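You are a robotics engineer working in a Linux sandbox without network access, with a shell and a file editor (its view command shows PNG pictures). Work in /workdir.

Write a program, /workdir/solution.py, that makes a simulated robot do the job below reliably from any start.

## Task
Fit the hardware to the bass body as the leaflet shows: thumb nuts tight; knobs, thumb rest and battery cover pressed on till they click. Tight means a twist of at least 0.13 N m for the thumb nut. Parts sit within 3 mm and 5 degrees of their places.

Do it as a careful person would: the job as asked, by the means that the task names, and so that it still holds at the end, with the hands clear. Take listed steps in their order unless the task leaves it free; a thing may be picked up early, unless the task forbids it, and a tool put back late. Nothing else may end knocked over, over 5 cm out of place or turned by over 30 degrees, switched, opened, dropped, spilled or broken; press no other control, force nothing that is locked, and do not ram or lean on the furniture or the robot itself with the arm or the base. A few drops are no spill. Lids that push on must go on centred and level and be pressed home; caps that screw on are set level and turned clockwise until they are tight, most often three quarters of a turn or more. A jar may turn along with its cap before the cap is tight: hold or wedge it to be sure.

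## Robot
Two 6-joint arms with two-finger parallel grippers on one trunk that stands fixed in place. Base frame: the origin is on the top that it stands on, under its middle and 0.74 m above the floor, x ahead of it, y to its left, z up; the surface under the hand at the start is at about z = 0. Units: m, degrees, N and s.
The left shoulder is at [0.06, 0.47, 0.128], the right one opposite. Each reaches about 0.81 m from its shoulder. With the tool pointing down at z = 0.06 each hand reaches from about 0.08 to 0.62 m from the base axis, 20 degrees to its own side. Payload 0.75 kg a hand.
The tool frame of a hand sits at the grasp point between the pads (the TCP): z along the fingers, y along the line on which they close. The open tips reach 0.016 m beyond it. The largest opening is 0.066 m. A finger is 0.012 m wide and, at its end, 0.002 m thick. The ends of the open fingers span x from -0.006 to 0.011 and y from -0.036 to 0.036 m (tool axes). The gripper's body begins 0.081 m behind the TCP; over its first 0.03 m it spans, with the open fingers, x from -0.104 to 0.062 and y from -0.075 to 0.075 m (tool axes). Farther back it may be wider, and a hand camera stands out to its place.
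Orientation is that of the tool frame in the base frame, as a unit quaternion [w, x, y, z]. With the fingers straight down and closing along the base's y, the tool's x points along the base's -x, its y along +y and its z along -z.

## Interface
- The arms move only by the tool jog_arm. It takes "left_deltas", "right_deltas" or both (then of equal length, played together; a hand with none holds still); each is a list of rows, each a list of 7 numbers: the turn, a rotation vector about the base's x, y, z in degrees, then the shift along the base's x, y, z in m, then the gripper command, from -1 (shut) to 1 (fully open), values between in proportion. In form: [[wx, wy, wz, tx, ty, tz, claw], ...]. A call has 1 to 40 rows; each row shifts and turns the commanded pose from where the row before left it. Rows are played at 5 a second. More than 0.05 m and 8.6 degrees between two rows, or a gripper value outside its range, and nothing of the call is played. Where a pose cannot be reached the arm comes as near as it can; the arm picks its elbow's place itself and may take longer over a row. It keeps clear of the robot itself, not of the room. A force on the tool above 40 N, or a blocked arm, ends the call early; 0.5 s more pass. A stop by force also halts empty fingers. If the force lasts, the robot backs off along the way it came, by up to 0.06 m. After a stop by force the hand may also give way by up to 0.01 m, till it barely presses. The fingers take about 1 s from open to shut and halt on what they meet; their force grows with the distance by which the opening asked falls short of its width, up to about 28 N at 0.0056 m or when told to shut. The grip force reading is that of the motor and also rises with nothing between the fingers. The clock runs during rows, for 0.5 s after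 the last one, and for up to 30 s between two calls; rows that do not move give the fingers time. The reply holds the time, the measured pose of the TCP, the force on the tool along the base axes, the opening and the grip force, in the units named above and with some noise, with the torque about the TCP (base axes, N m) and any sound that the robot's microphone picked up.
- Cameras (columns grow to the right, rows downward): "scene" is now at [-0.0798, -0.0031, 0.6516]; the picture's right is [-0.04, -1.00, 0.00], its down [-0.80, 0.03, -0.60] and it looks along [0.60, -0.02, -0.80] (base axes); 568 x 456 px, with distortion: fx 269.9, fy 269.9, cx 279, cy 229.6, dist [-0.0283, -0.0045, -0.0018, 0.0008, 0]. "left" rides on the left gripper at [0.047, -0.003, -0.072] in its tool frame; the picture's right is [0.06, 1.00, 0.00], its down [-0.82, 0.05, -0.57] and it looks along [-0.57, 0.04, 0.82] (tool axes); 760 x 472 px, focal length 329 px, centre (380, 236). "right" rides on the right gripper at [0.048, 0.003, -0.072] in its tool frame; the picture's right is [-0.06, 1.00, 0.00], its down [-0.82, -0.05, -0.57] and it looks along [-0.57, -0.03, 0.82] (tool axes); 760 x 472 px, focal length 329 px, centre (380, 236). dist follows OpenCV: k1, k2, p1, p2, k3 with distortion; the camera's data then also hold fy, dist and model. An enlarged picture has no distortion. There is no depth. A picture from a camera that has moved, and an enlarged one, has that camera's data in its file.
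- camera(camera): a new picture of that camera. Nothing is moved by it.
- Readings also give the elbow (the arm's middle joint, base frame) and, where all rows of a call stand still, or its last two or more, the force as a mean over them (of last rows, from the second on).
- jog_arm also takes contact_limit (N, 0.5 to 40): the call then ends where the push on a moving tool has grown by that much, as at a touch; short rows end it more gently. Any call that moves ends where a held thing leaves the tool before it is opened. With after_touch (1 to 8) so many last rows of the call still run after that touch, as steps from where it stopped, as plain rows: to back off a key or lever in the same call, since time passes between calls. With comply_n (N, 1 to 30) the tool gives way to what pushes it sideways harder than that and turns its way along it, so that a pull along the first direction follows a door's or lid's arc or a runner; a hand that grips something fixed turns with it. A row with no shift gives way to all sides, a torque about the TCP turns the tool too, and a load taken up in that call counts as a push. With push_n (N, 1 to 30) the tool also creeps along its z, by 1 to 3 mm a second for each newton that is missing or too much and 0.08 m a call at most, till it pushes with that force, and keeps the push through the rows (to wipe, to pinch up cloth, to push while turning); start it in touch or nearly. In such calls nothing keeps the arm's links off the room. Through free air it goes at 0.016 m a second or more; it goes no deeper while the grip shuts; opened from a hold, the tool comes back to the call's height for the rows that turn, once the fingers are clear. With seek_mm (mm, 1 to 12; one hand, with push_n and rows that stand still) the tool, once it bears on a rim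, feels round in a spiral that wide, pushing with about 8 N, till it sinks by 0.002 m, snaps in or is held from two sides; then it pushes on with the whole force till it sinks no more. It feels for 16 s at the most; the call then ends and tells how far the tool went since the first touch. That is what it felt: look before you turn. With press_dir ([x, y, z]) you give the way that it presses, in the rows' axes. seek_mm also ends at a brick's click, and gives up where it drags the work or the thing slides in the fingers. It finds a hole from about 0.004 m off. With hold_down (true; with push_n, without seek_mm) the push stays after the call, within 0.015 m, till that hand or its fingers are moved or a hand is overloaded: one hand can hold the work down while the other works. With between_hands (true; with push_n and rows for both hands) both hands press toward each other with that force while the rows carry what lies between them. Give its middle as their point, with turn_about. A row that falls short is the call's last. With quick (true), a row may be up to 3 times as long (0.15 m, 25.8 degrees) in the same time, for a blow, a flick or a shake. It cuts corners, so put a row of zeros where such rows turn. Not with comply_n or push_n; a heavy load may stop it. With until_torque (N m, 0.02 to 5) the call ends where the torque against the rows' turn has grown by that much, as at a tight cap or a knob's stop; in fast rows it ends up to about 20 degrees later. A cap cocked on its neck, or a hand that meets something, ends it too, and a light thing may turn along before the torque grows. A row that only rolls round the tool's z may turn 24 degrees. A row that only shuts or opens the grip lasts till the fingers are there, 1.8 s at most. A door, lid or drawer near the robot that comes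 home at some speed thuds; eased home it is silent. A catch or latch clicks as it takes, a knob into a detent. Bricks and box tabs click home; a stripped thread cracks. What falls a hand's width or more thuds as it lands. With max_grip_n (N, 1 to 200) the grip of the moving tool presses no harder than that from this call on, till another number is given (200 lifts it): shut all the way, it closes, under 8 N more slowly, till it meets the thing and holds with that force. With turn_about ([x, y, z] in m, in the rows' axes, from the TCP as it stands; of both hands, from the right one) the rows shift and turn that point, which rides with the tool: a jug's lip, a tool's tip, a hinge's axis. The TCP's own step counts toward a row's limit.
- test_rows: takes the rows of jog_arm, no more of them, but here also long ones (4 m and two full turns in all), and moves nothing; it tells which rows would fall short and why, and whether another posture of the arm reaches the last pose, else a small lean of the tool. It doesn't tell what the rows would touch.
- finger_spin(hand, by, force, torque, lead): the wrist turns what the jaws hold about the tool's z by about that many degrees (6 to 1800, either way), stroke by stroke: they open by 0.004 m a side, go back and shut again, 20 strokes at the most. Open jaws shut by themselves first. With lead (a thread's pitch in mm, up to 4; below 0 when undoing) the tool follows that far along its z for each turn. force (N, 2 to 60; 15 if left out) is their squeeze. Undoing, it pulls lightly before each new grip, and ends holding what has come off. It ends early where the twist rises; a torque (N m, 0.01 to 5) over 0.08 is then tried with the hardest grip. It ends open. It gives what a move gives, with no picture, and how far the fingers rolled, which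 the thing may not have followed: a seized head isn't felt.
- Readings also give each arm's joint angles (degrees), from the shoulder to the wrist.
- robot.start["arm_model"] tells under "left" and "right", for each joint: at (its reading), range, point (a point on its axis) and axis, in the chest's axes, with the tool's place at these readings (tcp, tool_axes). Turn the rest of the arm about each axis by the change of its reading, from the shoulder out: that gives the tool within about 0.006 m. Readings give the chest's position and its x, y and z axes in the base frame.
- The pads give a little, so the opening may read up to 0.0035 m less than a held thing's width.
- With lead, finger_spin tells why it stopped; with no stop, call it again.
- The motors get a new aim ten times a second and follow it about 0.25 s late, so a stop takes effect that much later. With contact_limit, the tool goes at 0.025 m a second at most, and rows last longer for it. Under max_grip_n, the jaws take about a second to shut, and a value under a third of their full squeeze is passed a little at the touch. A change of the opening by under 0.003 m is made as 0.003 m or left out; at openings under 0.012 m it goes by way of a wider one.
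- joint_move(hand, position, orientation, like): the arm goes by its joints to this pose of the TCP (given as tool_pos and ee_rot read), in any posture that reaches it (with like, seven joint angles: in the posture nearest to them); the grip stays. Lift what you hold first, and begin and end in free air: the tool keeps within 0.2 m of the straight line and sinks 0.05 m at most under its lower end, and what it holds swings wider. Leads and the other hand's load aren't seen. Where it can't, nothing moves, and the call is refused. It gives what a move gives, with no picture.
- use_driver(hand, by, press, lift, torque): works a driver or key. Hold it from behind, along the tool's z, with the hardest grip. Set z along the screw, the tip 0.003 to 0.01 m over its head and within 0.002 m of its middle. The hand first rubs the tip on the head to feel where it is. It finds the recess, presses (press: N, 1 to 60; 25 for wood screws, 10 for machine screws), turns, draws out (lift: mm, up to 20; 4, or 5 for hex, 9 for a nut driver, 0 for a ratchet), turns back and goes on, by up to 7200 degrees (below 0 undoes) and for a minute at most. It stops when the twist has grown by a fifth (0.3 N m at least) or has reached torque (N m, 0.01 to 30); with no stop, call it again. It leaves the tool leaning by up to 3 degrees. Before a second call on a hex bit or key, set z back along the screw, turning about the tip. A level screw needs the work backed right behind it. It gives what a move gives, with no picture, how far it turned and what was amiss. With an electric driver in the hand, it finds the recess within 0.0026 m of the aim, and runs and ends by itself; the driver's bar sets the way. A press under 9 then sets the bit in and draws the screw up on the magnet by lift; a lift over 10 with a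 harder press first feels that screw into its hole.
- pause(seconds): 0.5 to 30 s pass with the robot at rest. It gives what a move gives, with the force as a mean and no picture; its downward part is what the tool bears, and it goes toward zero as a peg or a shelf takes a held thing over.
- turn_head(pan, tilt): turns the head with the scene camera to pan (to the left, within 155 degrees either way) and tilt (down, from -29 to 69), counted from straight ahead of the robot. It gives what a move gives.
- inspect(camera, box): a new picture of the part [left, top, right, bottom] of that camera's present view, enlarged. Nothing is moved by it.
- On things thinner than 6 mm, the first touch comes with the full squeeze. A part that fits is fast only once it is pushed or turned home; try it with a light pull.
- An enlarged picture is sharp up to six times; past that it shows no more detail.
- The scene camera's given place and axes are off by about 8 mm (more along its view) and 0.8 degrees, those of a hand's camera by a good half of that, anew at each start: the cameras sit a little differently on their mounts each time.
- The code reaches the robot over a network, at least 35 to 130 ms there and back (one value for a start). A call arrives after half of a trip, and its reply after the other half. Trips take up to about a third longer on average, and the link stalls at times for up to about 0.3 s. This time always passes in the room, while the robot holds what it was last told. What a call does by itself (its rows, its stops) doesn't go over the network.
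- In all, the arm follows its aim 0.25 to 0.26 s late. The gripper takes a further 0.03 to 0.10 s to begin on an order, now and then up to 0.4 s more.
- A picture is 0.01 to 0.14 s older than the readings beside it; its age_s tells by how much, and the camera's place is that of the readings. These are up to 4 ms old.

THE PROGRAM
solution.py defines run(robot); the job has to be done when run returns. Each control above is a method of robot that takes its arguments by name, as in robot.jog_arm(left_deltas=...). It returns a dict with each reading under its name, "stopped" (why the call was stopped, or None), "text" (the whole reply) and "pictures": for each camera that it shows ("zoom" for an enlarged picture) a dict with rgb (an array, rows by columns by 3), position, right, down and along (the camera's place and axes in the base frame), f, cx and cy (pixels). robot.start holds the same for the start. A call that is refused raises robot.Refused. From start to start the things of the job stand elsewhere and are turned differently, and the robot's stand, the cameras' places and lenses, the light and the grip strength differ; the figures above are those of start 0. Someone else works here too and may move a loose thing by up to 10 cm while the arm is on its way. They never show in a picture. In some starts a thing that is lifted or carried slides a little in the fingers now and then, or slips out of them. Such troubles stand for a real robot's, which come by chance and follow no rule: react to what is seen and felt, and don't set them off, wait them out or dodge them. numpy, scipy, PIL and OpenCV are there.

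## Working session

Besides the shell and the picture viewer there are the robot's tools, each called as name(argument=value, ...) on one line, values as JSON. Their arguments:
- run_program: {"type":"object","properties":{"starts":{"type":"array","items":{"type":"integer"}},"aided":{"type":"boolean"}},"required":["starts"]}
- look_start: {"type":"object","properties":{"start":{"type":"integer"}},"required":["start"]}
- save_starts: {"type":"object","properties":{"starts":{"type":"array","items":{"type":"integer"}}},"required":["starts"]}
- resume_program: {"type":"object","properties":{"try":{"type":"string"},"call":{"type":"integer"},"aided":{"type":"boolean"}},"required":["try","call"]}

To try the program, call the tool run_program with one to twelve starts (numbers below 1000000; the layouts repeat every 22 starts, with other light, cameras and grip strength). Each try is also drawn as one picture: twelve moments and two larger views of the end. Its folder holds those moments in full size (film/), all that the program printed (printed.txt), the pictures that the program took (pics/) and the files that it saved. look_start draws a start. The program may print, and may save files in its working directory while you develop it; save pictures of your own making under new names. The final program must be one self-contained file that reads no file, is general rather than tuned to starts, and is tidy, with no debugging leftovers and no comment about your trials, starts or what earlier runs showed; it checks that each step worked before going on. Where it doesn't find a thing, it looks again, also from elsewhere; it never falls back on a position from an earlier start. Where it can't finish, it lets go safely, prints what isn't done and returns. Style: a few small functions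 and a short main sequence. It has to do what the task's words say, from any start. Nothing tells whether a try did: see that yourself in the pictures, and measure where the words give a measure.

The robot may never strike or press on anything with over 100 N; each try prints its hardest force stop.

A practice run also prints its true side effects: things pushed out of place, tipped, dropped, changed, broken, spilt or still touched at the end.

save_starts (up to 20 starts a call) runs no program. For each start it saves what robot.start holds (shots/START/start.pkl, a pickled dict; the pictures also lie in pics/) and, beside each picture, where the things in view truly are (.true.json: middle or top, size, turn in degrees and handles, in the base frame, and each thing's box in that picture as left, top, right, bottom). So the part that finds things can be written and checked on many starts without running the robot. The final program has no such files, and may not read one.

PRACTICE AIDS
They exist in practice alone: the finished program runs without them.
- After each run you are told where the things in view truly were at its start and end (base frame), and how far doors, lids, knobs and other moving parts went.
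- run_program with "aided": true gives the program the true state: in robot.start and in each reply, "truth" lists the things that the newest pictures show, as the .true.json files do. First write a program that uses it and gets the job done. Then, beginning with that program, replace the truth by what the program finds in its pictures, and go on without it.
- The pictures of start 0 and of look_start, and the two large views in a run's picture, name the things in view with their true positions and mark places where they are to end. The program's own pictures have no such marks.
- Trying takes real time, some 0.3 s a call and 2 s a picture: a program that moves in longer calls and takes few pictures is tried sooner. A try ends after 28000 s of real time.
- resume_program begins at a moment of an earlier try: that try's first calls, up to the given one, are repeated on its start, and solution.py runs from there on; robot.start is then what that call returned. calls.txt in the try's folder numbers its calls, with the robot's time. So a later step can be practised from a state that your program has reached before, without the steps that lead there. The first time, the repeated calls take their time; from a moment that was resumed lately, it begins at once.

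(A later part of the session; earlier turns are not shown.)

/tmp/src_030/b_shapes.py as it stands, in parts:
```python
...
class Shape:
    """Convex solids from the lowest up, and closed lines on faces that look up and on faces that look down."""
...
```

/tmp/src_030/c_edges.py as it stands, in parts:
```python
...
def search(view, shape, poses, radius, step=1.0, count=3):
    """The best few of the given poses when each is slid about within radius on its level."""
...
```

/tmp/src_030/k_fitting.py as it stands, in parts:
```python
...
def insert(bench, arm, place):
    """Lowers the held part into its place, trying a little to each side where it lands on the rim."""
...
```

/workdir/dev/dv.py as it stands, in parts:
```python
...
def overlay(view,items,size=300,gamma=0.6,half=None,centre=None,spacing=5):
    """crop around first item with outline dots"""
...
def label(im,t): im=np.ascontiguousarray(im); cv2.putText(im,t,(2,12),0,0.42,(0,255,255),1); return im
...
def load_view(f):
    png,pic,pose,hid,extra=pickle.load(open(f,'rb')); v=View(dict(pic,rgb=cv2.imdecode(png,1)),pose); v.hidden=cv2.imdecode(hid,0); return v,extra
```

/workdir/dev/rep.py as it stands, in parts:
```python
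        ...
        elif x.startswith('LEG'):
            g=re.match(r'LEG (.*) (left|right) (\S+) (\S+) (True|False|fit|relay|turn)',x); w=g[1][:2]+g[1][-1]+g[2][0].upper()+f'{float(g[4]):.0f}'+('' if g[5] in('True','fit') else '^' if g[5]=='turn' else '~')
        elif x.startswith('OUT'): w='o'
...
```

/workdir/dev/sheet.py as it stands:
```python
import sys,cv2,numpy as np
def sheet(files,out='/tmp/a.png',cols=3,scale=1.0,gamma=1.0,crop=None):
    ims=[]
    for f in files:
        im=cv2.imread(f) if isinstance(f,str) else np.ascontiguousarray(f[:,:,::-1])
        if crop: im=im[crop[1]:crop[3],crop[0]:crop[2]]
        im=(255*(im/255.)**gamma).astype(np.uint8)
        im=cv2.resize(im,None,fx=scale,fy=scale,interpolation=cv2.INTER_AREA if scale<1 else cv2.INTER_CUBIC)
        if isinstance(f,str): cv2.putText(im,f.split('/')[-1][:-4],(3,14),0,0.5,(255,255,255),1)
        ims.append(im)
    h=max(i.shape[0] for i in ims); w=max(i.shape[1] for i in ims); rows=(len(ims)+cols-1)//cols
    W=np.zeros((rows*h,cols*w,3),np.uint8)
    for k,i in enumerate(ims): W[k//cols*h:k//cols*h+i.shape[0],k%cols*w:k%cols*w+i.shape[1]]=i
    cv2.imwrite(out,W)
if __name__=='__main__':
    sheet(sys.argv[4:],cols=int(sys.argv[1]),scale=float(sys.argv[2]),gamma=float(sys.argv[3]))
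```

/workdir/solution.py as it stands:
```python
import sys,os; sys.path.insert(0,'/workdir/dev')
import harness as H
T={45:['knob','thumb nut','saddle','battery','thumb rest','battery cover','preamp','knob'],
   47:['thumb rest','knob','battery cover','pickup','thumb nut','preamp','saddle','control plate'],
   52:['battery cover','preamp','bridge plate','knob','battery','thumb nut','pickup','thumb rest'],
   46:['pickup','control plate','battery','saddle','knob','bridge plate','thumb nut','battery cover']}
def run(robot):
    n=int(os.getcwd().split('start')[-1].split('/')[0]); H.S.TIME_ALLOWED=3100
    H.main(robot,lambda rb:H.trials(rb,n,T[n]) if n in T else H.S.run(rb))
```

```bash
cd /workdir; sed -i 's/(True|False|fit|relay|turn)/(True|False|fit|relay|turn|fetch)/; s/else .\^. if g\[5\]==.turn. else/else "^" if g[5]=="turn" else "F" if g[5]=="fetch" else/' dev/rep.py; python3 dev/rep.py 030_ | cut -c1-1300; cat dev/ed.py dev/build.py dev/lint.py dev/dv.py
```

```text
030_start23 1821s | 0@45 bayL0~ bayR4 <61:battery battery is not where it was> ex bayR4 P0 | 1@121 prpL8 P0 | 2@164 pipL0 | 3@187 pipL0~ pipR0 | 4@223 coeR0 | 5@244 breR0 | 6@267 thtR0 TT7 | 7@343 thtR0 TT5 | 8@414 thtR0 TT15 | 9@500 thtR0 TT13 | 10@607 saeR0 | 11@628 saeR0 | 12@652 saeR0 | 13@675 saeR0 | 14@696 knbL0 P1 | 15@727 knbL0~ knbR0 o o o P1 | 16@807 knbL0~ knbR0 P1 | 17@854 thtL4 P0 P1 | 18@899 barL0~ barR0 P1
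030_start25 1872s | 0@45 bayL0~ bayR0 <60:battery battery is not where it was> ex bayL0~ bayR0 P0 | 1@130 prpL0~ prpR0 P0 | 2@179 pipL0 | 3@206 pipL0~ pipR0 | 4@241 coeR0 | 5@259 breR0 | 6@281 thtR0 TT4 | 7@356 thtR0 TT5 | 8@428 thtR0 TT6 | 9@505 thtR16~ thtR0 TT13 | 10@615 saeR0 | 11@636 saeR0 | 12@658 saeR0 | 13@679 saeR0 | 14@703 knbL0 P1 | 15@736 knbL0~ knbR0 P1 | 16@784 knbL16~ knbR0 P1 | 17@833 thtL4 o o o P0 P1 | 18@911 barL0~ barR0 P1
030_start27 1028s | 0@45 bayL0~ bayR0 <61:battery battery is not where it was> ex bayR0 P0 | 1@120 prpL0~ prpR0 P0 | 2@167 pipL0 | 3@188 pipL0~ pipR0 | 4@220 coeR0 <228:control plate held thing left tool> ex coeR0^ ex !self ex
030_start34 2404s | 0@45 bayL0~ bayR0 P0 | 1@97 prpL0 P0 | 2@137 pipL0 <146:pickup held thing left tool> ex pipL0 | 3@188 pipL16F ex pipL0 | 4@223 coeR0 | 5@246 breR0 | 6@269 thtR0~ thtL0 TT6 | 7@372 thtR0 TT8 | 8@470 thtR0 <749:thumb nut thumb nut does not get tight> TT5 | 9@793 thtR0 TT3 | 10@888 saeR0 | 11@916 saeR0 | 12@946 saeR0 | 13@975 saeR0 | 14@1008 knbL0 P1 | 15@1049 knbL0 o P1 | 16@1102 knbL0 P1 | 17@1141 thtL0~ thtR0 o P1 | 18@1209 barL0~ barR8 <1236:battery cover hand does not get there> barR16 P1
030_start37 2069s | 0@47 bayL32~ <56:battery held thing left tool> ex bayL32~ bayL0 P0 | 1@126 prpL0 P0 | 2@158 pipL0 <160:pickup pickup is not where it was> ex pipL0 | 3@199 pipL0 | 4@217 coeR8~ coeL0 | 5@252 breR0~ breL0 | 6@286 thtR0 TT13 | 7@369 thtR0~ thtL0 TT16 | 8@473 thtR0~ thtL0 TT7 | 9@568 thtR0~ thtL0 TT9 | 10@664 saeR32~ saeL0 | 11@705 saeR0~ saeL0 | 12@742 saeR0~ saeL0 <765:saddle held thing left tool> ex saeL45^ ex saeL34^ ex saeL0 | 13@844 saeR0~ saeL0 | 14@883 knbL0 P1 | 15@914 knbL0 P1 | 16@946 knbL0 P1 | 17@981 thtL0 P1 | 18@1015 barL0 P1
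030_start41 2233s | 0@45 bayL0 P0 | 1@81 prpL0~ prpR0 P0 | 2@141 pipL0 | 3@168 pipL0~ pipR0 | 4@214 coeR0 | 5@235 breR8~ breR0 | 6@273 thtR0 TT5 | 7@353 thtR0 o o o TT16 | 8@491 thtR0 TT7 | 9@585 thtR4 TT9 | 10@694 saeR0 | 11@717 saeR0 | 12@748 saeR18F ex saeR0 | 13@792 saeR8 !self <801:saddle hand does not get there> saeR8 !self <812:saddle hand does not get there> saeR8 !self <823:saddle hand does not get there> saeR40~ saeR0 | 14@869 knbL0~ knbR0 P1 | 15@920 knbL0~ <923:knob knob is not where it was> ex knbL0~ knbR0 P1 | 16@999 knbL0~ knbR0 P1 | 17@1057 thtL0 P1 | 18@1091 barL0 P1
030_start45 91s | 0@45 CRASH
030_start46 1099s | 0@45 pipL0 <56:pickup DROP> <58:pickup> ex pipL11^ ex pipL0 <93:pickup BACK tilt 1> <95:pickup DROP> <97:pickup> ex pipL0 <115:pickup BACK tilt 1> | 1@123 coeR0 <134:control plate DROP> <136:control plate> ex <267:control plate TIMEOUT> | 2@272 bayL0~ bayR16 <297:battery DROP> <299:battery> ex bayL0~ bayR16 <371:battery BACK tilt 179> <373:battery DROP> <375:battery> ex bayL34^ ex bayR16 <419:battery BACK tilt 179> | 3@426 CRASH
030_start47 350s | 0@45 thtL4 <55:thumb rest DROP> <57:thumb rest> ex thtR34^ ex thtL4 <94:thumb rest BACK tilt 1> <96:thumb rest DROP> <98:thumb rest> ex thtL0^ ex thtL4 <134:thumb rest BACK tilt 179> | 1@141 CRASH
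030_start52 723s | 0@45 barL0 <57:battery cover DROP> <59:battery cover> ex barL0 <71:over battery cover is not where it was> ex barL0 <100:battery cover BACK tilt 1> <102:battery cover DROP> <104:battery cover> ex barL34^ ex barL0 <144:battery cover BACK tilt 0> | 1@151 prpL8~ prpR0 <178:preamp DROP> <180:preamp> ex prpL34^ <194:preamp lies otherwise than was thought> prpR34^ <201:preamp lies otherwise than was thought> prpR34^ ex prpR0 <235:preamp BACK tilt 1> <237:preamp DROP> <239:preamp> ex prpR0 <256:preamp BACK tilt 1> | 2@263 breR0 <273:bridge plate DROP> <275:bridge plate> ex breR16 <294:bridge plate BACK tilt 1> <296:bridge plate DROP> <298:bridge plate> ex breR0^ ex breR0 <334:bridge plate BACK tilt 1> | 3@341 CRASH
def sub(f,*pairs):
    s=open('/workdir/src/'+f).read()
    for a,b in zip(pairs[::2],pairs[1::2]):
        assert a in s,(f,a); s=s.replace(a,b)
    open('/workdir/src/'+f,'w').write(s)
def cut(f,a,b,new):
    s=open('/workdir/src/'+f).read(); i=s.index(a); j=s.index(b,i) if b else len(s); open('/workdir/src/'+f,'w').write(s[:i]+new+s[j:])
import glob,sys,os,re
def text(): return ''.join(open(f).read() for f in sorted(glob.glob('/workdir/src/*.py')))
def final(): return ''.join(l for l in text().splitlines(True) if not re.match(r'\s*(note|snap|checkpoint)\(',l))
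def load(ns=None):
    import types
    m=types.ModuleType('sol'); sys.modules['sol']=m; m.note=m.snap=m.checkpoint=lambda *a,**k:None
    for f in sorted(glob.glob('/workdir/src/*.py')): exec(compile(open(f).read(),f,'exec'),m.__dict__)
    return m
if __name__=='__main__':
    t=final(); compile(t,'solution.py','exec'); open(sys.argv[1] if sys.argv[1:] else '/workdir/solution.py','w').write(t); print(len(t.splitlines()),'lines; longest',max(map(len,t.splitlines())))
import sys,dis,builtins,types,re; sys.path.insert(0,'/workdir/dev')
import build
m=build.load(); t=build.text(); used=set()
def walk(c):
    for i in dis.get_instructions(c):
        if i.opname in('LOAD_GLOBAL','LOAD_NAME','LOAD_ATTR'): used.add(i.argval)
        if i.opname=='LOAD_GLOBAL' and i.argval not in m.__dict__ and not hasattr(builtins,i.argval): print('UNDEFINED',i.argval,c.co_name)
    for k in c.co_consts:
        if isinstance(k,types.CodeType): walk(k)
walk(compile(t,'x','exec')); used.clear(); walk(compile(build.final(),'x','exec'))
print('unused:',[n for n in list(m.__dict__)+re.findall(r'    def (\w+)',t) if n not in used and not n.startswith('__') and n not in('run','note','snap','checkpoint')])
print('long:',[l[:40] for l in build.final().splitlines() if len(l)>120])
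import sys; sys.path.insert(0,'/workdir/dev')
import build; S=build.load()
globals().update({k:v for k,v in S.__dict__.items() if not k.startswith('__')})
import pickle,glob,json,time,os
import data as D
from sheet import sheet
np.set_printoptions(precision=2,suppress=True,linewidth=160)
def mm(C): C=C.copy(); C[:3,3]*=1000; return C
def campose(p): return mm(D.cam_pose(p))
def toolpose(r,h): return mm(D.read_pose(r,h))
def sh(d): return f"{np.round(np.degrees(d[:3]),2)} {np.round(d[3:],2)}"
def overlay(view,items,size=300,gamma=0.6,half=None,centre=None,spacing=5):
    """crop around first item with outline dots"""
    shape,pose=items[0][:2]
    u=view.project(carry(pose,np.vstack(shape.solids+shape.marks)))
    u=np.clip(u,-10,np.array(view.rgb.shape[1::-1])+10)
    c=(u.max(0)+u.min(0))/2 if centre is None else centre; half=half or (u.max(0)-u.min(0)).max()*0.6+4; k=size/(2*half)
    M=np.array([[k,0,size/2-k*c[0]],[0,k,size/2-k*c[1]]])
    im=cv2.warpAffine(view.rgb,M,(size,size),flags=cv2.INTER_CUBIC); im=(255*(im/255.)**gamma).astype(np.uint8)
    for j,it in enumerate(items):
        P,n=outline(view,it[0],it[1],max(spacing/k,1)); u=view.project(carry(it[1],P)); ok=view.shows(u)
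        for p in (u@M[:,:2].T+M[:,2])[ok]:
            x,y=np.rint(p).astype(int)
            if 0<=x<size and 0<=y<size: im[y,x]=it[2] if len(it)>2 else (0,255,0)
    return im
def label(im,t): im=np.ascontiguousarray(im); cv2.putText(im,t,(2,12),0,0.42,(0,255,255),1); return im
def fit_params(make,theta,obs,doubt,rounds=4,reach=1.0,sig=None,verbose=True):
    """obs: list of [view,pose,extra]; make(theta dict, extra)->Shape; joint LS on params and poses"""
    names=list(theta); t=np.array([theta[k] for k in names],float); t0=t.copy(); sig=np.array([(sig or {}).get(k,3.0) for k in names])
    priors=[o[1].copy() for o in obs]
    for it in range(rounds):
        H=np.diag(1/sig**2); g=-(t-t0)/sig**2; sup=[]
        for o,pr in zip(obs,priors):
            view=o[0]; shp=make(dict(zip(names,t)),o[2]); F=refine(view,shp,pr,doubt,reach,start=o[1]); o[1]=F.pose; sup.append(F.support)
            sc=view.scale(o[1][:3,3]); P,n=outline(view,shp,o[1],3); Pw=carry(o[1],P); u=view.project(Pw); ok=view.shows(u); Pw,u,n=Pw[ok],u[ok],n[ok]
            w=max(2,reach*sc*(1-it/rounds)); pl,st=edge_peaks(view,u,n,int(1.5*w)+1); b=np.argmax(st*np.exp(-.5*(pl/w)**2),1); r=np.arange(len(u)); d=pl[r,b]; s=st[r,b]
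            wt=0.3*s*s/(s*s+.05**2)/(1+(d/w*1.5)**2)**2
            Jp=pixel_rates(view,Pw,n,o[1][:3,3])*doubt; Jt=[]
            from scipy.spatial import cKDTree
            for k in range(len(t)):
                t2=t.copy(); t2[k]+=0.05; P2,n2=outline(view,make(dict(zip(names,t2)),o[2]),o[1],0.7); u2=view.project(carry(o[1],P2))
                if k==0: P1,n1=outline(view,shp,o[1],0.7); u1=view.project(carry(o[1],P1)); j1=cKDTree(np.c_[u1,n1*3]).query(np.c_[u,n*3])[1]; base=((u1[j1]-u)*n1[j1]).sum(1)
                j=cKDTree(np.c_[u2,n2*3]).query(np.c_[u,n*3])[1]; Jt.append(np.clip((((u2[j]-u)*n2[j]).sum(1)-base)/0.05,-2.5*sc,2.5*sc))
            Jt=np.array(Jt).T; A=Jp.T*wt@Jp+np.eye(6); B=Jt.T*wt@Jp; kn=gap(o[1],pr)/doubt
            H+=Jt.T*wt@Jt-B@np.linalg.solve(A,B.T); g+=Jt.T@(wt*d)-B@np.linalg.solve(A,Jp.T@(wt*d)-kn)
        t=t+np.linalg.solve(H,g)
    sd=np.sqrt(np.diag(np.linalg.inv(H)))
    if verbose: print(' '.join(f'{k}={v:.2f}({s:.2f})' for k,v,s in zip(names,t,sd)),'| sup',np.round(sup,2))
    return dict(zip(names,t))
NAMES={'preamp module':'preamp','block battery':'battery','dome knob':'knob'}
def truths(tr): return [(NAMES.get(t['name'],t['name']),upright(t['centre'][0]*1000,t['centre'][1]*1000,t['foot_top_z'][0]*1000,t['yaw']*DEG)) for t in tr if t['name']!='bass body']
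def load_view(f):
    png,pic,pose,hid,extra=pickle.load(open(f,'rb')); v=View(dict(pic,rgb=cv2.imdecode(png,1)),pose); v.hidden=cv2.imdecode(hid,0); return v,extra
```

```bash
cd /workdir; awk '$1>=297 && $1<=425' runs/030_start46/log.txt | grep -v "settle\|  down\|  body" | cut -c1-200; awk '$1>=94 && $1<=140' runs/030_start47/log.txt | grep -v "settle\|  down\|  body" | cut -c1-200; cat dev/snaps.sh
```

```text
297 772s TROUBLE battery DROP
299 774s   TRUTHS [([180.0, 74.0, 9.0], 180)]
299 774s TROUBLE battery 
316 799s   again [0. 0. 0.] [0. 0. 0.]
321 810s   examine battery 0.18 0.13 1.00 (178.0 61.0 16.6 33.1°) 90.00 -7.64
323 816s   examine battery 0.13 0.08 1.00 (176.2 72.1 29.3 -15.0°) 90.00 5.12
347 904s   examine battery 0.73 0.69 1.00 (197.5 171.9 0.3 -46.7°) 0.67 -0.05
347 904s LEG battery left 26.20 0.00 relay (197.5 172.0 0.3 -46.7°) (212.3 14.6 0.0 -120.0°) 4.74
349 914s   sight battery 0.75 0.34 1.00 [-0.17 -0.03  0.25] [-0.18  0.1  -0.02]
352 920s   grip 25.50 26.20 33.10 [ 0.19 -0.05 -0.07] [-0.14 -0.73 -0.12]
355 926s   held 0.82 0.82 0.86 [ 0.12 -0.4  -0.32] [-0.16  0.08  0.16] [ 0.13 -0.54 -0.32] [-0.18  0.07  0.17]
359 936s   laid [-0.32 -0.1   0.1 ] [ 0.23 -1.77 -0.3 ]
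361 939s LEG battery right 26.20 16.00 fit (212.5 12.8 0.0 -119.9°) (481.2 -27.9 19.0 -88.6°) 3.13
364 950s   sight battery 0.72 0.29 1.00 [ 0.04 -0.19 -0.52] [-0.17 -0.42 -0.46]
369 961s   grip 25.50 26.20 33.10 [0.17 0.04 0.08] [0.22 1.34 1.59]
371 964s TROUBLE battery BACK tilt 179
373 970s TROUBLE battery DROP
375 971s   TRUTHS [([298.0, 18.0, 55.0], 139)]
375 971s TROUBLE battery 
385 992s   examine battery 0.79 0.73 0.91 (293.1 23.3 48.9 -98.4°) 44.30 -0.58
385 992s LEG battery left 48.40 33.75 turn (293.1 23.5 49.5 -98.4°) (190.7 10.6 2.6 180.0°) 3.10
387 1000s   sight battery 0.83 0.42 1.00 [ 0.14 -0.32 -0.05] [-0.21 -0.1  -0.36]
393 1012s   grip 47.30 48.40 32.90 [-0.16 -0.24  0.02] [-0.06  0.64  0.7 ]
396 1020s   held 0.82 0.83 0.85 [-0.53 -1.09  0.12] [-0.17 -0.04  0.03] [-0.57 -1.16  0.11] [-0.2  -0.03  0.09]
400 1030s   laid [-0.73  0.1   0.32] [ 0.21 -2.6  -0.92]
407 1040s   examine battery 0.79 0.76 1.00 (190.5 6.2 -0.9 -179.3°) 0.44 -1.08
407 1040s LEG battery right 26.20 16.00 fit (190.7 6.5 0.2 -179.3°) (481.2 -27.9 19.0 -88.6°) 3.11
410 1057s   sight battery 0.75 0.29 1.00 [ 0.05 -0.62 -0.04] [-0.05 -0.53 -0.91]
417 1073s   grip 25.50 26.20 32.40 [0.16 0.2  0.26] [-0.58 -0.26  0.58]
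419 1076s TROUBLE battery BACK tilt 179
421 1077s   held 0.75 0.77 0.85 [-0.1  -0.49 -0.08] [-0.02  0.03 -0.49] [-0.2  -0.58 -0.09] [-0.1   0.03 -0.39]
424 1085s   laid [ 0.25 -0.22 -0.27] [0.31 1.11 0.38]
94 235s TROUBLE thumb rest BACK tilt 1
96 241s TROUBLE thumb rest DROP
98 242s   TRUTHS [([403.0, 29.0, 44.0], 156)]
98 242s TROUBLE thumb rest 
107 263s   examine thumb rest 0.80 0.76 0.97 (411.1 30.4 36.5 176.4°) 23.28 0.07
107 263s LEG thumb rest left 52.00 0.00 turn (411.1 30.4 36.5 176.4°) (190.0 45.0 0.0 180.0°) 3.62
111 281s   sight thumb rest 0.88 0.39 1.00 [-1.39 -0.11 -0.96] [-0.03 -0.73  0.51]
115 290s   grip 50.90 52.00 32.90 [-0.05 -0.13 -0.02] [-0.68 -0.84  1.42]
118 296s   held 0.91 0.92 0.83 [-0.33 -1.43 -0.16] [-0.49  0.36  0.74] [-0.68 -2.3  -0.36] [-0.45  0.37  0.48]
120 301s   laid [-0.22 -0.09  0.14] [1.25 0.57 0.11]
126 309s   examine thumb rest 0.95 0.92 1.00 (191.5 46.0 0.1 0.6°) 1.90 -0.25
126 309s LEG thumb rest left 14.00 4.00 fit (191.5 46.1 0.3 0.6°) (438.1 26.6 40.0 -88.6°) 1.17
128 316s   sight thumb rest 0.84 0.35 1.00 [ 0.36 -0.31 -0.24] [ 0.14  0.34 -0.66]
132 325s   grip 12.80 14.00 32.60 [ 0.15 -0.02 -0.08] [-0.43 -0.61  1.03]
134 328s TROUBLE thumb rest BACK tilt 179
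136 329s   held 0.76 0.77 0.77 [-0.15 -0.39 -0.09] [ 0.12  0.28 -0.41] [-0.28 -0.42 -0.09] [ 0.12  0.3  -0.42]
139 337s   laid [-0.28  0.02  0.01] [0.3  0.09 0.39]
#!/bin/bash
# usage: snaps.sh run cols pattern...
r=$1; c=$2; shift 2; f=""
for p in "$@"; do f="$f $(ls /workdir/runs/$r/snap_*$p*.jpg 2>/dev/null)"; done
python3 - $c $(echo $f | tr ' ' '\n' | sort -u) <<'P'
import sys,cv2; sys.path.insert(0,'/workdir/dev')
from sheet import sheet
sheet([cv2.imread(f)[:,:,::-1] for f in sys.argv[2:]],cols=int(sys.argv[1]))
P
```

```bash
cd /workdir; ls runs/030_start46 | grep snap | tr '\n' ' '; python3 - <<'P'
import sys,cv2,glob; sys.path.insert(0,'/workdir/dev')
from sheet import sheet
fs=[]
for r,ns in (('030_start46',['0321_close','0323_close','0347_close','0349_part','0385_close','0407_close','0410_part','0421_held']),('030_start47',['0107_close','0126_close','0128_part','0136_held'])):
    fs+=[f'/workdir/runs/{r}/snap_{n}.jpg' for n in ns]
sheet([cv2.imread(f)[:,:,::-1] for f in fs],cols=4)
P
```

```text
snap_0047_part.jpg snap_0065_examine.jpg snap_0067_close.jpg snap_0069_part.jpg snap_0075_held.jpg snap_0082_examine.jpg snap_0084_close.jpg snap_0086_part.jpg snap_0104_examine.jpg snap_0106_close.jpg snap_0108_part.jpg snap_0117_held.jpg snap_0127_part.jpg snap_0143_examine.jpg snap_0145_close.jpg snap_0154_strays.jpg snap_0156_examine.jpg snap_0158_close.jpg snap_0160_examine.jpg snap_0162_close.jpg snap_0164_examine.jpg snap_0166_close.jpg snap_0168_examine.jpg snap_0170_close.jpg snap_0172_examine.jpg snap_0174_close.jpg snap_0176_close.jpg snap_0178_examine.jpg snap_0180_examine.jpg snap_0182_close.jpg snap_0184_close.jpg snap_0186_examine.jpg snap_0188_examine.jpg snap_0190_examine.jpg snap_0192_examine.jpg snap_0194_examine.jpg snap_0196_examine.jpg snap_0198_examine.jpg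 snap_0200_examine.jpg snap_0202_examine.jpg snap_0204_examine.jpg snap_0206_examine.jpg snap_0208_examine.jpg snap_0210_examine.jpg snap_0212_examine.jpg snap_0214_examine.jpg snap_0216_examine.jpg snap_0218_examine.jpg snap_0220_examine.jpg snap_0222_examine.jpg snap_0224_examine.jpg snap_0226_examine.jpg snap_0230_examine.jpg snap_0232_examine.jpg snap_0234_examine.jpg snap_0237_examine.jpg snap_0240_examine.jpg snap_0242_examine.jpg snap_0245_examine.jpg snap_0247_examine.jpg snap_0249_examine.jpg snap_0251_examine.jpg snap_0253_examine.jpg snap_0255_examine.jpg snap_0257_examine.jpg snap_0259_examine.jpg snap_0262_examine.jpg snap_0265_examine.jpg snap_0267_examine.jpg snap_0274_part.jpg snap_0280_held.jpg snap_0289_part.jpg snap_0307_examine.jpg snap_0316_strays.jpg snap_0319_examine.jpg snap_0321_close.jpg snap_0323_close.jpg snap_0326_examine.jpg snap_0328_examine.jpg snap_0330_examine.jpg snap_0332_examine.jpg snap_0334_examine.jpg snap_0336_examine.jpg snap_0338_examine.jpg snap_0340_examine.jpg snap_0343_examine.jpg snap_0345_examine.jpg snap_0347_close.jpg snap_0349_part.jpg snap_0355_held.jpg snap_0364_part.jpg snap_0383_examine.jpg snap_0385_close.jpg snap_0387_part.jpg snap_0396_held.jpg snap_0405_examine.jpg snap_0407_close.jpg snap_0410_part.jpg snap_0421_held.jpg 
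```

View /tmp/a.png

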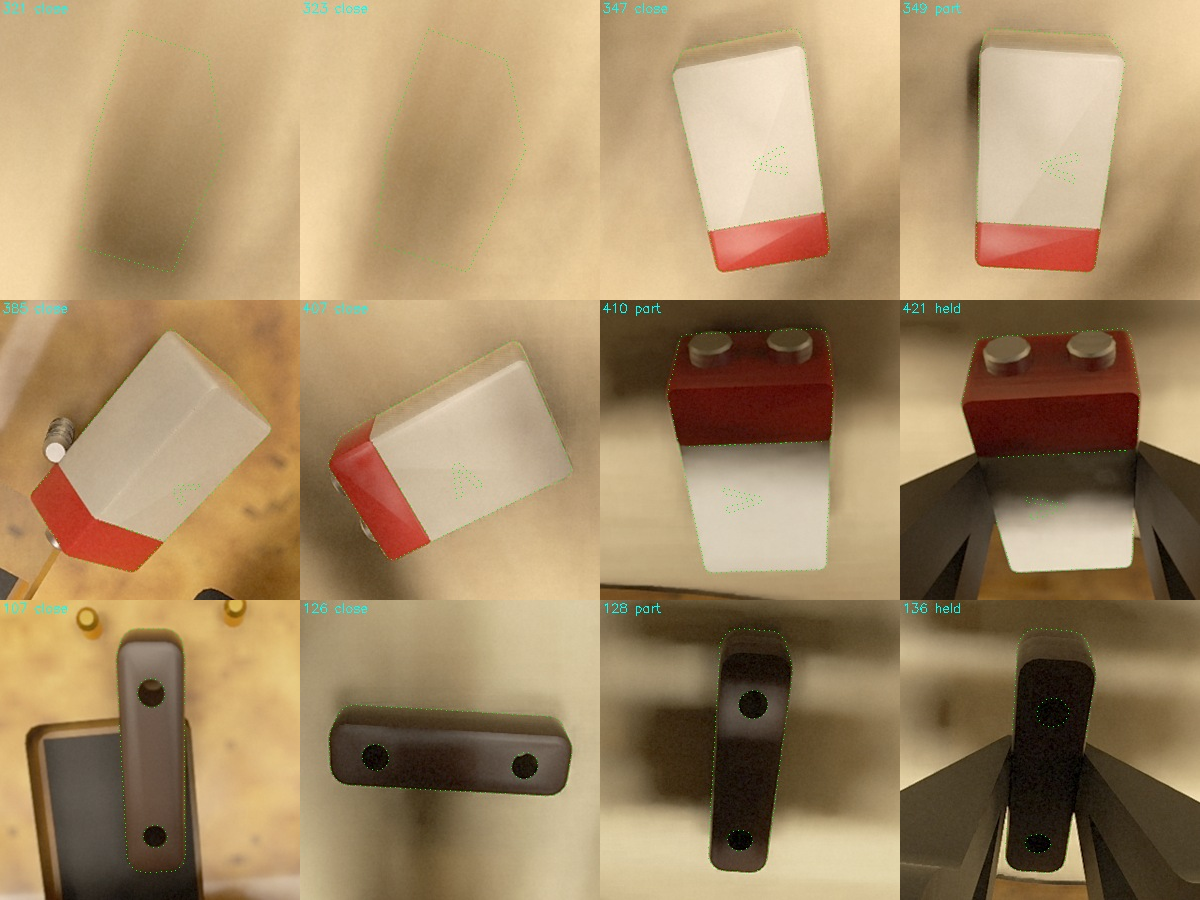

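```bash
cd /workdir; python3 - <<'P'
import sys,cv2,glob; sys.path.insert(0,'/workdir/dev')
from dv import *
ims=[]
for name in ('battery','thumb rest'):
    n=0
    for f in sorted(glob.glob('runs/030_*/view_*_part.pkl'))+sorted(glob.glob('runs/030_*/view_*_close.pkl')):
        v,ex=load_view(f)
        if ex[0]==[name] and n<12 and (hash(f)%2 or name!='battery'):
            ims.append(label(overlay(v,[(Shape(SHAPES[name].solids),ex[1][0])],size=250,spacing=40),f[9:].replace('view_',''))); n+=1
sheet(ims,cols=6)
P
```

```text
(no output)
```

View /tmp/a.png

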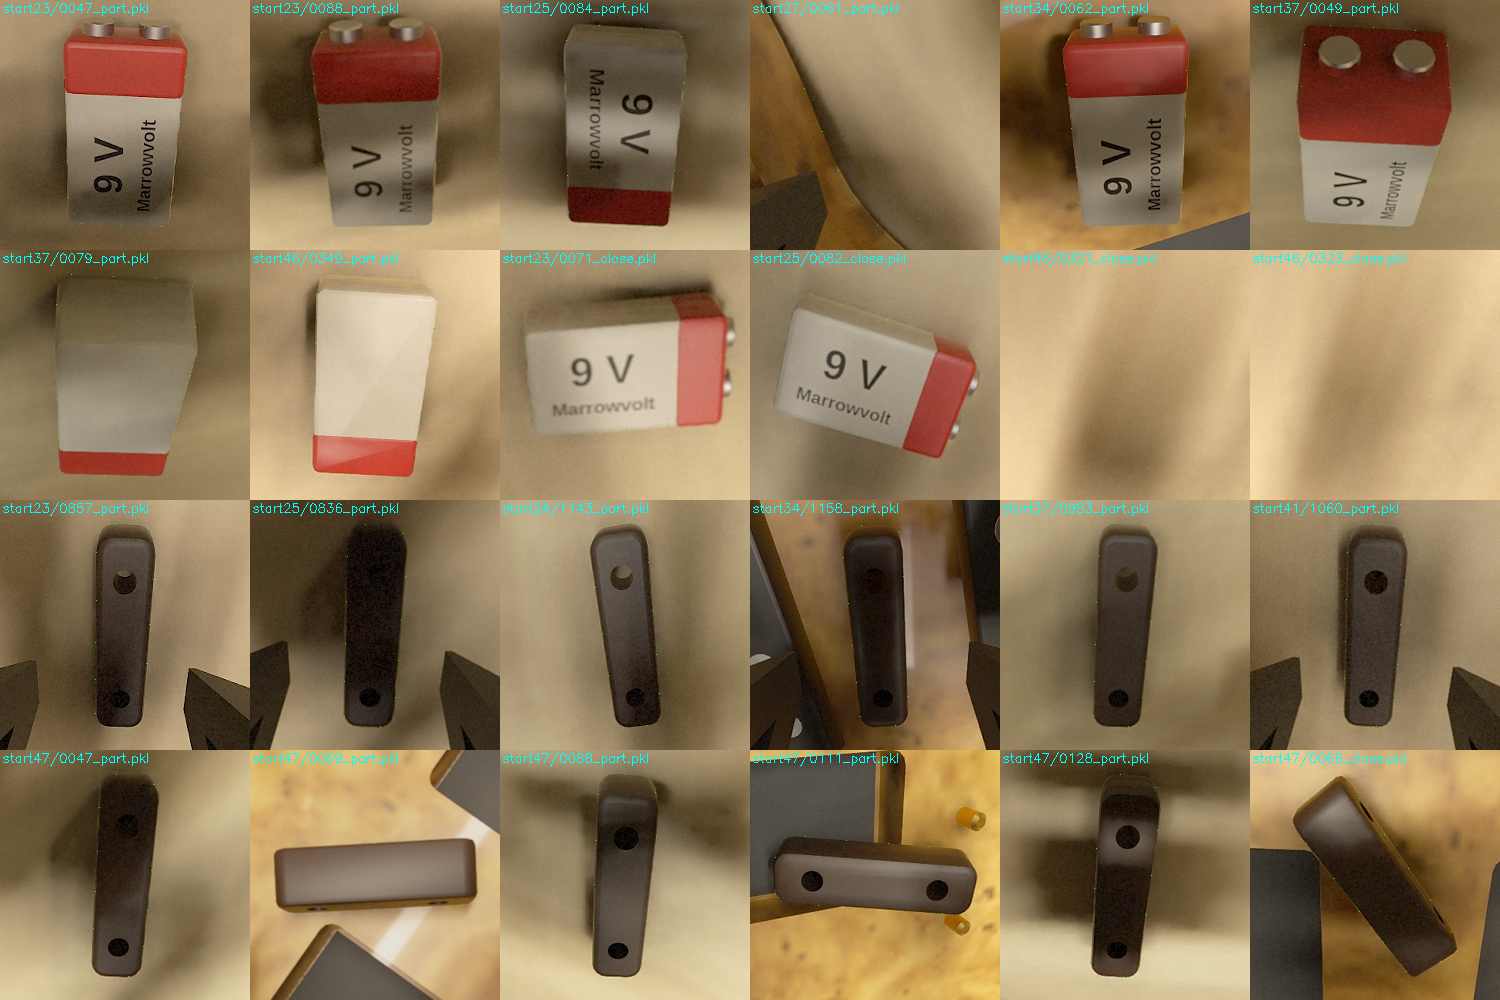

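```bash
cd /workdir; awk '$1>=47 && $1<=126' runs/030_start37/log.txt | grep -v "settle\|  down\|  body" | cut -c1-200; grep -h TRUTH runs/030_start37/log.txt | head -5; ls runs/030_start37 | grep -v "snap_\|view_\|ck_"
```

```text
47 100s found pickup 0.93 [475.22 464.39]
47 100s found pickup 0.90 [438.9 333. ]
47 100s found control plate 0.81 [ 259.41 -423.96]
47 100s found bridge plate 0.76 [ 352.82 -274.07]
47 100s found preamp 0.92 [214.63 277.6 ]
47 100s found battery 0.84 [618.03 239.94]
47 100s found battery cover 0.66 [298.76 376.61]
47 100s found thumb rest 0.87 [527.37 255.76]
47 100s found knob 0.89 [226.4  333.17]
47 100s found knob 0.83 [356.95 326.66]
47 100s found knob 0.76 [602.83 398.2 ]
47 100s found thumb nut 0.85 [ 186.3  -300.79]
47 100s found thumb nut 0.83 [ 622.29 -433.88]
47 100s found thumb nut 0.80 [ 485.76 -538.56]
47 100s found thumb nut 0.79 [ 401.76 -461.28]
47 100s found saddle 0.73 [ 523.41 -491.92]
47 100s found saddle 0.71 [ 471.24 -471.73]
47 100s found saddle 0.71 [ 613.69 -296.02]
47 100s found saddle 0.70 [ 432.98 -392.89]
47 100s CK 0
47 100s LEG battery left 26.20 32.00 relay (618.0 239.9 0.0 161.7°) (110.0 175.4 0.0 75.0°) 5.58
49 123s   sight battery 0.80 0.34 1.00 [-0.29  0.01  0.09] [ 1.28 -0.59 -0.79]
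54 133s   grip 25.40 26.20 33.20 [-0.13  0.17  0.4 ] [-0.7   0.55 -0.24]
56 138s    > jog_arm stopped in row 6 (left hand): the held thing left the tool 
56 138s TROUBLE battery stopped in row 6 (left hand): the held thing left the tool; the commanded pose is now the measured one
73 160s   again [0. 0. 0.] [0. 0. 0.]
77 169s   examine battery 0.78 0.73 1.00 (620.5 236.4 -0.3 -23.1°) 1.92 -0.86
77 169s LEG battery left 26.20 32.00 relay (620.5 236.5 0.6 -23.1°) (110.0 175.4 0.0 0.0°) 5.96
79 182s   sight battery 0.71 0.29 1.00 [-1.04  1.22  0.16] [-1.73 -0.18 -0.27]
85 195s   grip 25.40 26.20 33.00 [ 0.12  0.08 -0.06] [-0.71  1.43  0.02]
88 203s   held 0.76 0.76 0.87 [ 0.81  1.34 -0.74] [-1.15 -0.2   1.08] [ 0.97  1.42 -0.73] [-1.13 -0.25  1.05]
91 211s   laid [ 0.26 -0.04 -0.39] [0.46 0.62 0.37]
93 214s LEG battery left 26.20 0.00 fit (110.5 176.0 0.0 -0.4°) (170.6 87.2 19.0 80.1°) 0.06
95 222s   sight battery 0.72 0.30 1.00 [ 0.01 -0.94 -0.24] [ 0.65 -0.19  1.85]
99 231s   grip 25.40 26.20 33.10 [ 0.03 -0.1   0.39] [ 0.12 -0.05  0.73]
103 237s   held 0.79 0.79 0.86 [0.17 0.06 0.29] [-0.37 -0.19  1.4 ] [0.25 0.05 0.29] [-0.4  -0.2   1.45]
107 246s   aimed (0, 0) [-0.04  0.08 -0.05] [ 0.13  0.32 -0.56]
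108 247s   pushed [ 0.09 -0.03 -0.06] [ 0.25 -0.14 17.35] [0.1, -0.6, 2.6]
111 250s   held 0.77 0.77 0.87 [ 0.17 -0.03 -0.02] [-0.02  0.03  0.01] [ 0.19 -0.03 -0.02] [-0.01  0.02 -0.  ]
111 250s   IN 9.62 [-0.06  0.12 -0.13] [ 0.28 -0.03  9.56]
115 254s   fitted battery 0.79 1.00 [ 0.21 -0.05 -0.09] [-0.36  0.2  -0.54]
115 254s   TRUTH [170.  85.  27.] 81.00 180 [18. 36.]
120 265s   touch [-0.28  0.04 -0.31] [ 0.38 -0.92 -0.98]
121 267s   pressed 0 [-0.31  0.03 -0.32] [ 0.38 -0.9  -0.97] [0.2, -2.3, 10.8]
122 267s   tips [-0.35 -0.04 -0.32] [-0.07 -0.77 -1.21]
126 271s   fitted battery 0.79 1.00 [ 0.35 -0.39 -0.09] [-0.33  0.49 -0.32]
126 271s   TRUTH [170.  85.  27.] 81.00 180 [18. 36.]
126 271s CK 1
126 271s LEG preamp left 50.00 0.00 fit (214.6 277.6 0.0 -131.3°) (371.0 76.8 8.0 -99.8°) 2.00
115 254s   TRUTH [170.  85.  27.] 81.00 180 [18. 36.]
126 271s   TRUTH [170.  85.  27.] 81.00 180 [18. 36.]
146 303s   TRUTH [371.  77.  17.] 80.00 0 [ 8. 26.]
158 325s   TRUTH [371.  77.  17.] 81.00 0 [ 8. 26.]
199 397s   TRUTH [251. -28.  40.] -100.00 0 [26. 54.]
calls.txt
film
film.png
log.pkl
log.txt
pics
printed.txt
solution.py
```

```bash
cd /workdir; python3 - <<'P'
import glob,re
for d in sorted(glob.glob('runs/0[23]*')):
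    try: L=open(d+'/log.txt').read().split('\n')
    except: continue
    last=None; bad=[]; sl=[]
    for l in L:
        if ' fitted ' in l: last=' '.join(l.split()[3:5])
        m=re.search(r'TRUTH \[.*?\] (\S+) (\S+) ',l)
        if m and float(m[2])>3: bad.append((l.split()[0],last,m[2]))
        if 'TROUBLE' in l and 'left the tool' in l: sl.append(' '.join(l.split()[:5:1]))
    print(d,bad,sl)
P
cat /tmp/tflip.py
```

```text
runs/020_start26 [] []
runs/021_start26 [] []
runs/022_start0 [] ['367 742s TROUBLE thumb nut']
runs/022_start29 [] ['450 900s TROUBLE thumb nut']
runs/023_start0 [] []
runs/024_start24 [] []
runs/024_start26 [] ['628 1251s TROUBLE saddle stopped']
runs/024_start28 [] []
runs/024_start31 [] []
runs/025_start31 [] []
runs/026_start22 [] []
runs/026_start27 [] []
runs/026_start28 [] []
runs/026_start31 [] []
runs/026_start32 [] []
runs/026_start33 [] []
runs/027_start27 [('1169', 'saddle 0.59', '180'), ('1180', 'saddle 0.57', '180')] ['67 162s TROUBLE battery stopped', '835 1846s TROUBLE saddle stopped', '1272 2736s TROUBLE knob stopped']
runs/027_start33 [] []
runs/027_start34 [] []
runs/027_start35 [] []
runs/027_start36 [] []
runs/027_start37 [] ['826 1727s TROUBLE saddle stopped']
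runs/027_start38 [] []
runs/027_start39 [('791', 'knob 0.77', '5')] []
runs/027_start40 [] []
runs/027_start41 [] []
runs/028_start27 [] ['660 1330s TROUBLE saddle stopped']
runs/028_start33 [('92', 'battery 0.79', '180'), ('103', 'battery 0.79', '180')] []
runs/028_start34 [] []
runs/028_start35 [] []
runs/028_start36 [] ['193 408s TROUBLE control plate']
runs/028_start37 [] ['545 1130s TROUBLE thumb nut']
runs/028_start38 [] ['269 602s TROUBLE pickup stopped', '1573 4410s TROUBLE thumb nut', '2327 6773s TROUBLE thumb nut', '4378 13206s TROUBLE thumb nut', '5448 16402s TROUBLE thumb nut', '6873 20732s TROUBLE thumb nut']
runs/028_start39 [] []
runs/028_start40 [] ['200 453s TROUBLE pickup stopped', '650 1370s TROUBLE saddle stopped']
runs/028_start41 [] ['715 1377s TROUBLE thumb nut']
runs/029_start23 [] []
runs/029_start25 [] []
runs/029_start27 [] []
runs/029_start34 [] []
runs/029_start37 [] []
runs/029_start41 [] []
runs/029_start45 [] []
runs/029_start46 [] []
runs/029_start47 [] []
runs/029_start52 [] []
runs/030_start23 [] []
runs/030_start25 [] []
runs/030_start27 [] ['228 500s TROUBLE control plate']
runs/030_start34 [] ['146 309s TROUBLE pickup stopped']
runs/030_start37 [('115', 'battery 0.79', '180'), ('126', 'battery 0.79', '180')] ['56 138s TROUBLE battery stopped', '765 1579s TROUBLE saddle stopped']
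runs/030_start41 [] []
runs/030_start45 [] []
runs/030_start46 [] []
runs/030_start47 [] []
runs/030_start52 [] []
import sys; sys.path.insert(0,'/workdir/dev')
from dv import *
for name in ('thumb nut','knob'):
  kind=[k for k in KINDS if k.name==name][0]; out=[]
  for f in sorted(glob.glob('/workdir/runs/028_start3[3-8]/view_*_part.pkl')+glob.glob('/workdir/runs/028_start3[3-8]/view_*_close.pkl')):
    if int(f.split('view_')[1][:4])>1200: continue
    v,ex=load_view(f)
    if ex[0]!=[name]: continue
    p=ex[1][0]; a=refine(v,kind.shape,p,spread(1,3),1.5); b=refine(v,kind.shape,about_middle(kind,p,[np.pi,0,0]),spread(1,4),3.5)
    if a.support>0.55: out.append(f"{f.split('start')[1][:2]}:{f.split('view_')[1][:4]} t{tilt_of(p)/DEG:.0f} {likelihood(a):.0f}/{likelihood(b):.0f}"+('*' if likelihood(b)>likelihood(a)+3 else ''))
  print(name,' | '.join(out))
```

```bash
cd /workdir; awk '$1>=46 && $1<=92' runs/028_start33/log.txt | grep -v "settle\|  down\|  body\|found" | cut -c1-200; echo;  awk '$1>=830 && $1<=1180' runs/027_start27/log.txt | grep  "examine\|LEG\|TROUBLE\|sight\|CK\|fitted\|TRUTH" | cut -c1-170 | head -60
```

```text
47 119s   sight battery 0.87 0.39 1.00 [-0.03 -0.02 -0.23] [-1.43 -0.31 -0.92]
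51 128s   grip 25.50 26.20 33.00 [-0.46 -0.26 -0.19] [ 1.32 -0.37  1.83]
54 135s TROUBLE battery DROP
54 135s TROUBLE battery test
65 158s   examine battery 0.77 0.72 0.98 (404.0 195.6 -0.1 43.5°) 1.29 -0.56
65 158s LEG battery left 48.40 16.00 fit (403.9 195.7 0.5 43.5°) (354.1 124.5 19.0 -0.2°) 4.57
67 166s   sight battery 0.78 0.39 0.81 [ 0.21 -0.15 -0.29] [-0.24  0.25 -1.19]
72 176s   grip 47.30 48.40 32.80 [-0.25 -0.17  0.32] [ 0.18 -0.68  1.88]
76 182s   held 0.72 0.79 0.88 [-0.6   1.46  0.24] [-1.17  0.72  0.99] [-1.3   5.19 -0.16] [-0.29  0.55 -0.29]
84 201s   aimed (0, 0) [-0.04 -0.12  0.19] [-0.02 -0.02 -0.79]
85 202s   pushed [-0.14  0.03 -0.23] [-0.11  0.02 15.28] [0.3, -0.6, 5.5]
88 205s   held 0.77 0.79 0.83 [ 0.03 -0.35 -0.07] [ 0.39 -0.1  -0.47] [ 0.57 -2.88  0.36] [ 0.2  -0.12 -0.15]
88 205s   IN 15.57 [-0.61  0.14 -0.11] [ 0.09  0.47 15.38]
92 208s   fitted battery 0.79 1.00 [-0.34 -0.17  0.22] [ 0.27  0.4  -0.84]
92 208s   TRUTH [352. 125.  27.] 0.00 180 [18. 36.]

835 1846s TROUBLE saddle stopped in row 6 (right hand): the held thing left the tool; the commanded pose is now the measured one
851 1866s   examine saddle 0.88 0.88 0.84 1.00 (140.7 -117.0 5.3 78.8°) 89.98 -1.53
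851 1866s LEG saddle right 16.70 0.00 False (140.6 -117.4 6.9 78.8°) (140.6 -109.1 7.0 0.0°) 0.00
853 1871s   sight saddle 0.86 0.30 1.00 [-0.03 -0.04  0.08] [ 0.11  0.64 -1.22]
865 1898s LEG saddle right 30.00 0.00 False (141.0 -108.5 7.0 0.0°) (141.0 -100.2 7.0 0.0°) 0.00
868 1905s   sight saddle 0.70 0.22 1.00 [ 0.04 -0.02 -0.15] [-0.5   0.04 -0.37]
879 1927s LEG saddle right 30.00 0.00 False (140.2 -100.0 7.0 0.3°) (140.2 -91.6 7.0 0.0°) 0.00
881 1931s   sight saddle 0.71 0.23 1.00 [0.09 0.02 0.09] [-0.5  -0.1  -0.82]
893 1956s LEG saddle right 30.00 0.00 False (140.7 -91.4 7.0 -0.1°) (140.7 -83.1 7.0 0.0°) 0.00
895 1960s   sight saddle 0.70 0.23 1.00 [ 0.1  -0.01  0.67] [-0.24  0.52 -0.86]
910 1993s LEG saddle left 30.00 0.00 False (139.8 -82.6 7.0 0.2°) (139.8 -74.3 7.0 0.0°) 0.00
913 2005s   sight saddle 0.92 0.38 1.00 [0.12 0.13 1.  ] [-1.49  2.66 -0.32]
929 2038s LEG saddle left 30.00 0.00 False (140.4 -75.0 7.0 -0.0°) (140.4 -66.7 7.0 0.0°) 0.00
931 2042s   sight saddle 0.91 0.38 1.00 [ 0.13  0.14 -0.04] [-0.34  0.04 -0.12]
946 2074s LEG saddle left 30.00 0.00 False (141.1 -66.7 7.0 -0.0°) (141.1 -58.4 7.0 0.0°) 0.00
948 2077s   sight saddle 0.89 0.37 1.00 [ 0.14  0.08 -0.03] [-0.41  0.42 -0.22]
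963 2108s LEG saddle left 30.00 0.00 False (141.7 -58.9 7.0 0.2°) (141.7 -50.6 7.0 0.0°) 0.00
965 2111s   sight saddle 0.89 0.37 1.00 [-0.01  0.07  0.  ] [-0.33  0.19 -0.22]
981 2144s LEG saddle left 30.00 0.00 False (142.0 -52.0 7.0 -0.2°) (142.0 -43.7 7.0 0.0°) 0.00
983 2148s   sight saddle 0.89 0.37 1.00 [0.19 0.03 0.24] [-0.07 -0.44 -1.1 ]
996 2175s LEG saddle left 30.00 0.00 False (141.9 -45.1 7.0 -0.2°) (141.9 -36.8 7.0 0.0°) 0.00
998 2178s   sight saddle 0.93 0.39 1.00 [0.03 0.03 0.14] [ 0.14 -0.02 -0.64]
1012 2208s LEG saddle left 30.00 0.00 False (141.5 -37.7 7.0 0.1°) (141.5 -29.3 7.0 0.0°) 0.00
1014 2211s   sight saddle 0.92 0.38 1.00 [0.1  0.12 0.19] [-0.34  0.02 -0.03]
1026 2236s LEG saddle left 30.00 0.00 False (142.2 -29.6 7.0 0.1°) (142.2 -21.3 7.0 0.0°) 0.00
1028 2239s   sight saddle 0.92 0.39 1.00 [0.14 0.14 0.  ] [-0.43 -0.18  0.17]
1042 2268s LEG saddle left 30.00 0.00 False (142.1 -21.9 7.0 -0.1°) (142.1 -13.5 7.0 0.0°) 0.00
1044 2272s   sight saddle 0.92 0.39 1.00 [0.12 0.1  0.14] [-0.43  0.18  0.03]
1057 2298s LEG saddle left 30.00 0.00 False (142.2 -14.0 7.0 -0.0°) (142.2 -5.7 7.0 0.0°) 0.00
1059 2302s   sight saddle 0.93 0.40 1.00 [0.   0.05 0.  ] [-0.14 -0.21 -0.05]
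1071 2326s LEG saddle left 30.00 0.00 False (142.5 -6.4 7.0 -0.0°) (142.5 1.9 7.0 0.0°) 0.00
1073 2329s   sight saddle 0.91 0.40 1.00 [ 0.08  0.11 -0.06] [-0.23  0.14  0.03]
1088 2361s LEG saddle left 30.00 0.00 False (142.6 2.2 7.0 -0.2°) (142.6 10.6 7.0 0.0°) 0.00
1090 2365s   sight saddle 0.93 0.41 1.00 [0.   0.07 0.16] [-0.38 -0.26 -0.08]
1103 2392s LEG saddle left 30.00 0.00 False (142.3 9.9 7.0 0.1°) (142.3 18.3 7.0 0.0°) 0.00
1105 2396s   sight saddle 0.92 0.41 1.00 [-0.04  0.04  0.21] [-0.39 -0.03 -0.36]
1117 2420s LEG saddle left 30.00 0.00 False (142.6 17.2 7.0 -0.1°) (142.6 25.6 7.0 0.0°) 0.00
1119 2424s   sight saddle 0.93 0.42 1.00 [-0.03  0.08  0.28] [-0.39 -0.12 -0.35]
1132 2451s LEG saddle right 30.00 56.25 False (142.2 25.6 7.0 179.9°) (273.7 40.2 40.0 -60.0°) 4.13
1135 2462s   sight saddle 0.60 0.25 0.84 [0.01 0.02 0.05] [ 2.   -1.11 -3.1 ]
1147 2493s LEG saddle right 14.00 0.00 True (274.9 41.2 40.0 120.5°) (339.0 -168.1 45.0 92.7°) 0.00
1149 2498s   sight saddle 0.58 0.24 1.00 [-0.02  0.32  0.57] [-2.09  2.22 -0.35]
1169 2531s   fitted saddle 0.59 1.00 [-0.68  0.48 -0.08] [-0.25 -0.35  1.58]
1169 2531s   TRUTH [ 344. -167.   53.] 93.00 180 [45. 62.]
1180 2547s   fitted saddle 0.57 1.00 [-3.31 -0.09 -0.32] [0.43 0.14 0.07]
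1180 2547s   TRUTH [ 345. -167.   53.] 93.00 180 [45. 62.]
1180 2547s CK 11
1180 2547s LEG saddle right 30.00 0.00 True (319.7 -409.2 0.0 -138.8°) (357.8 -168.1 45.0 -87.3°) 0.00
```

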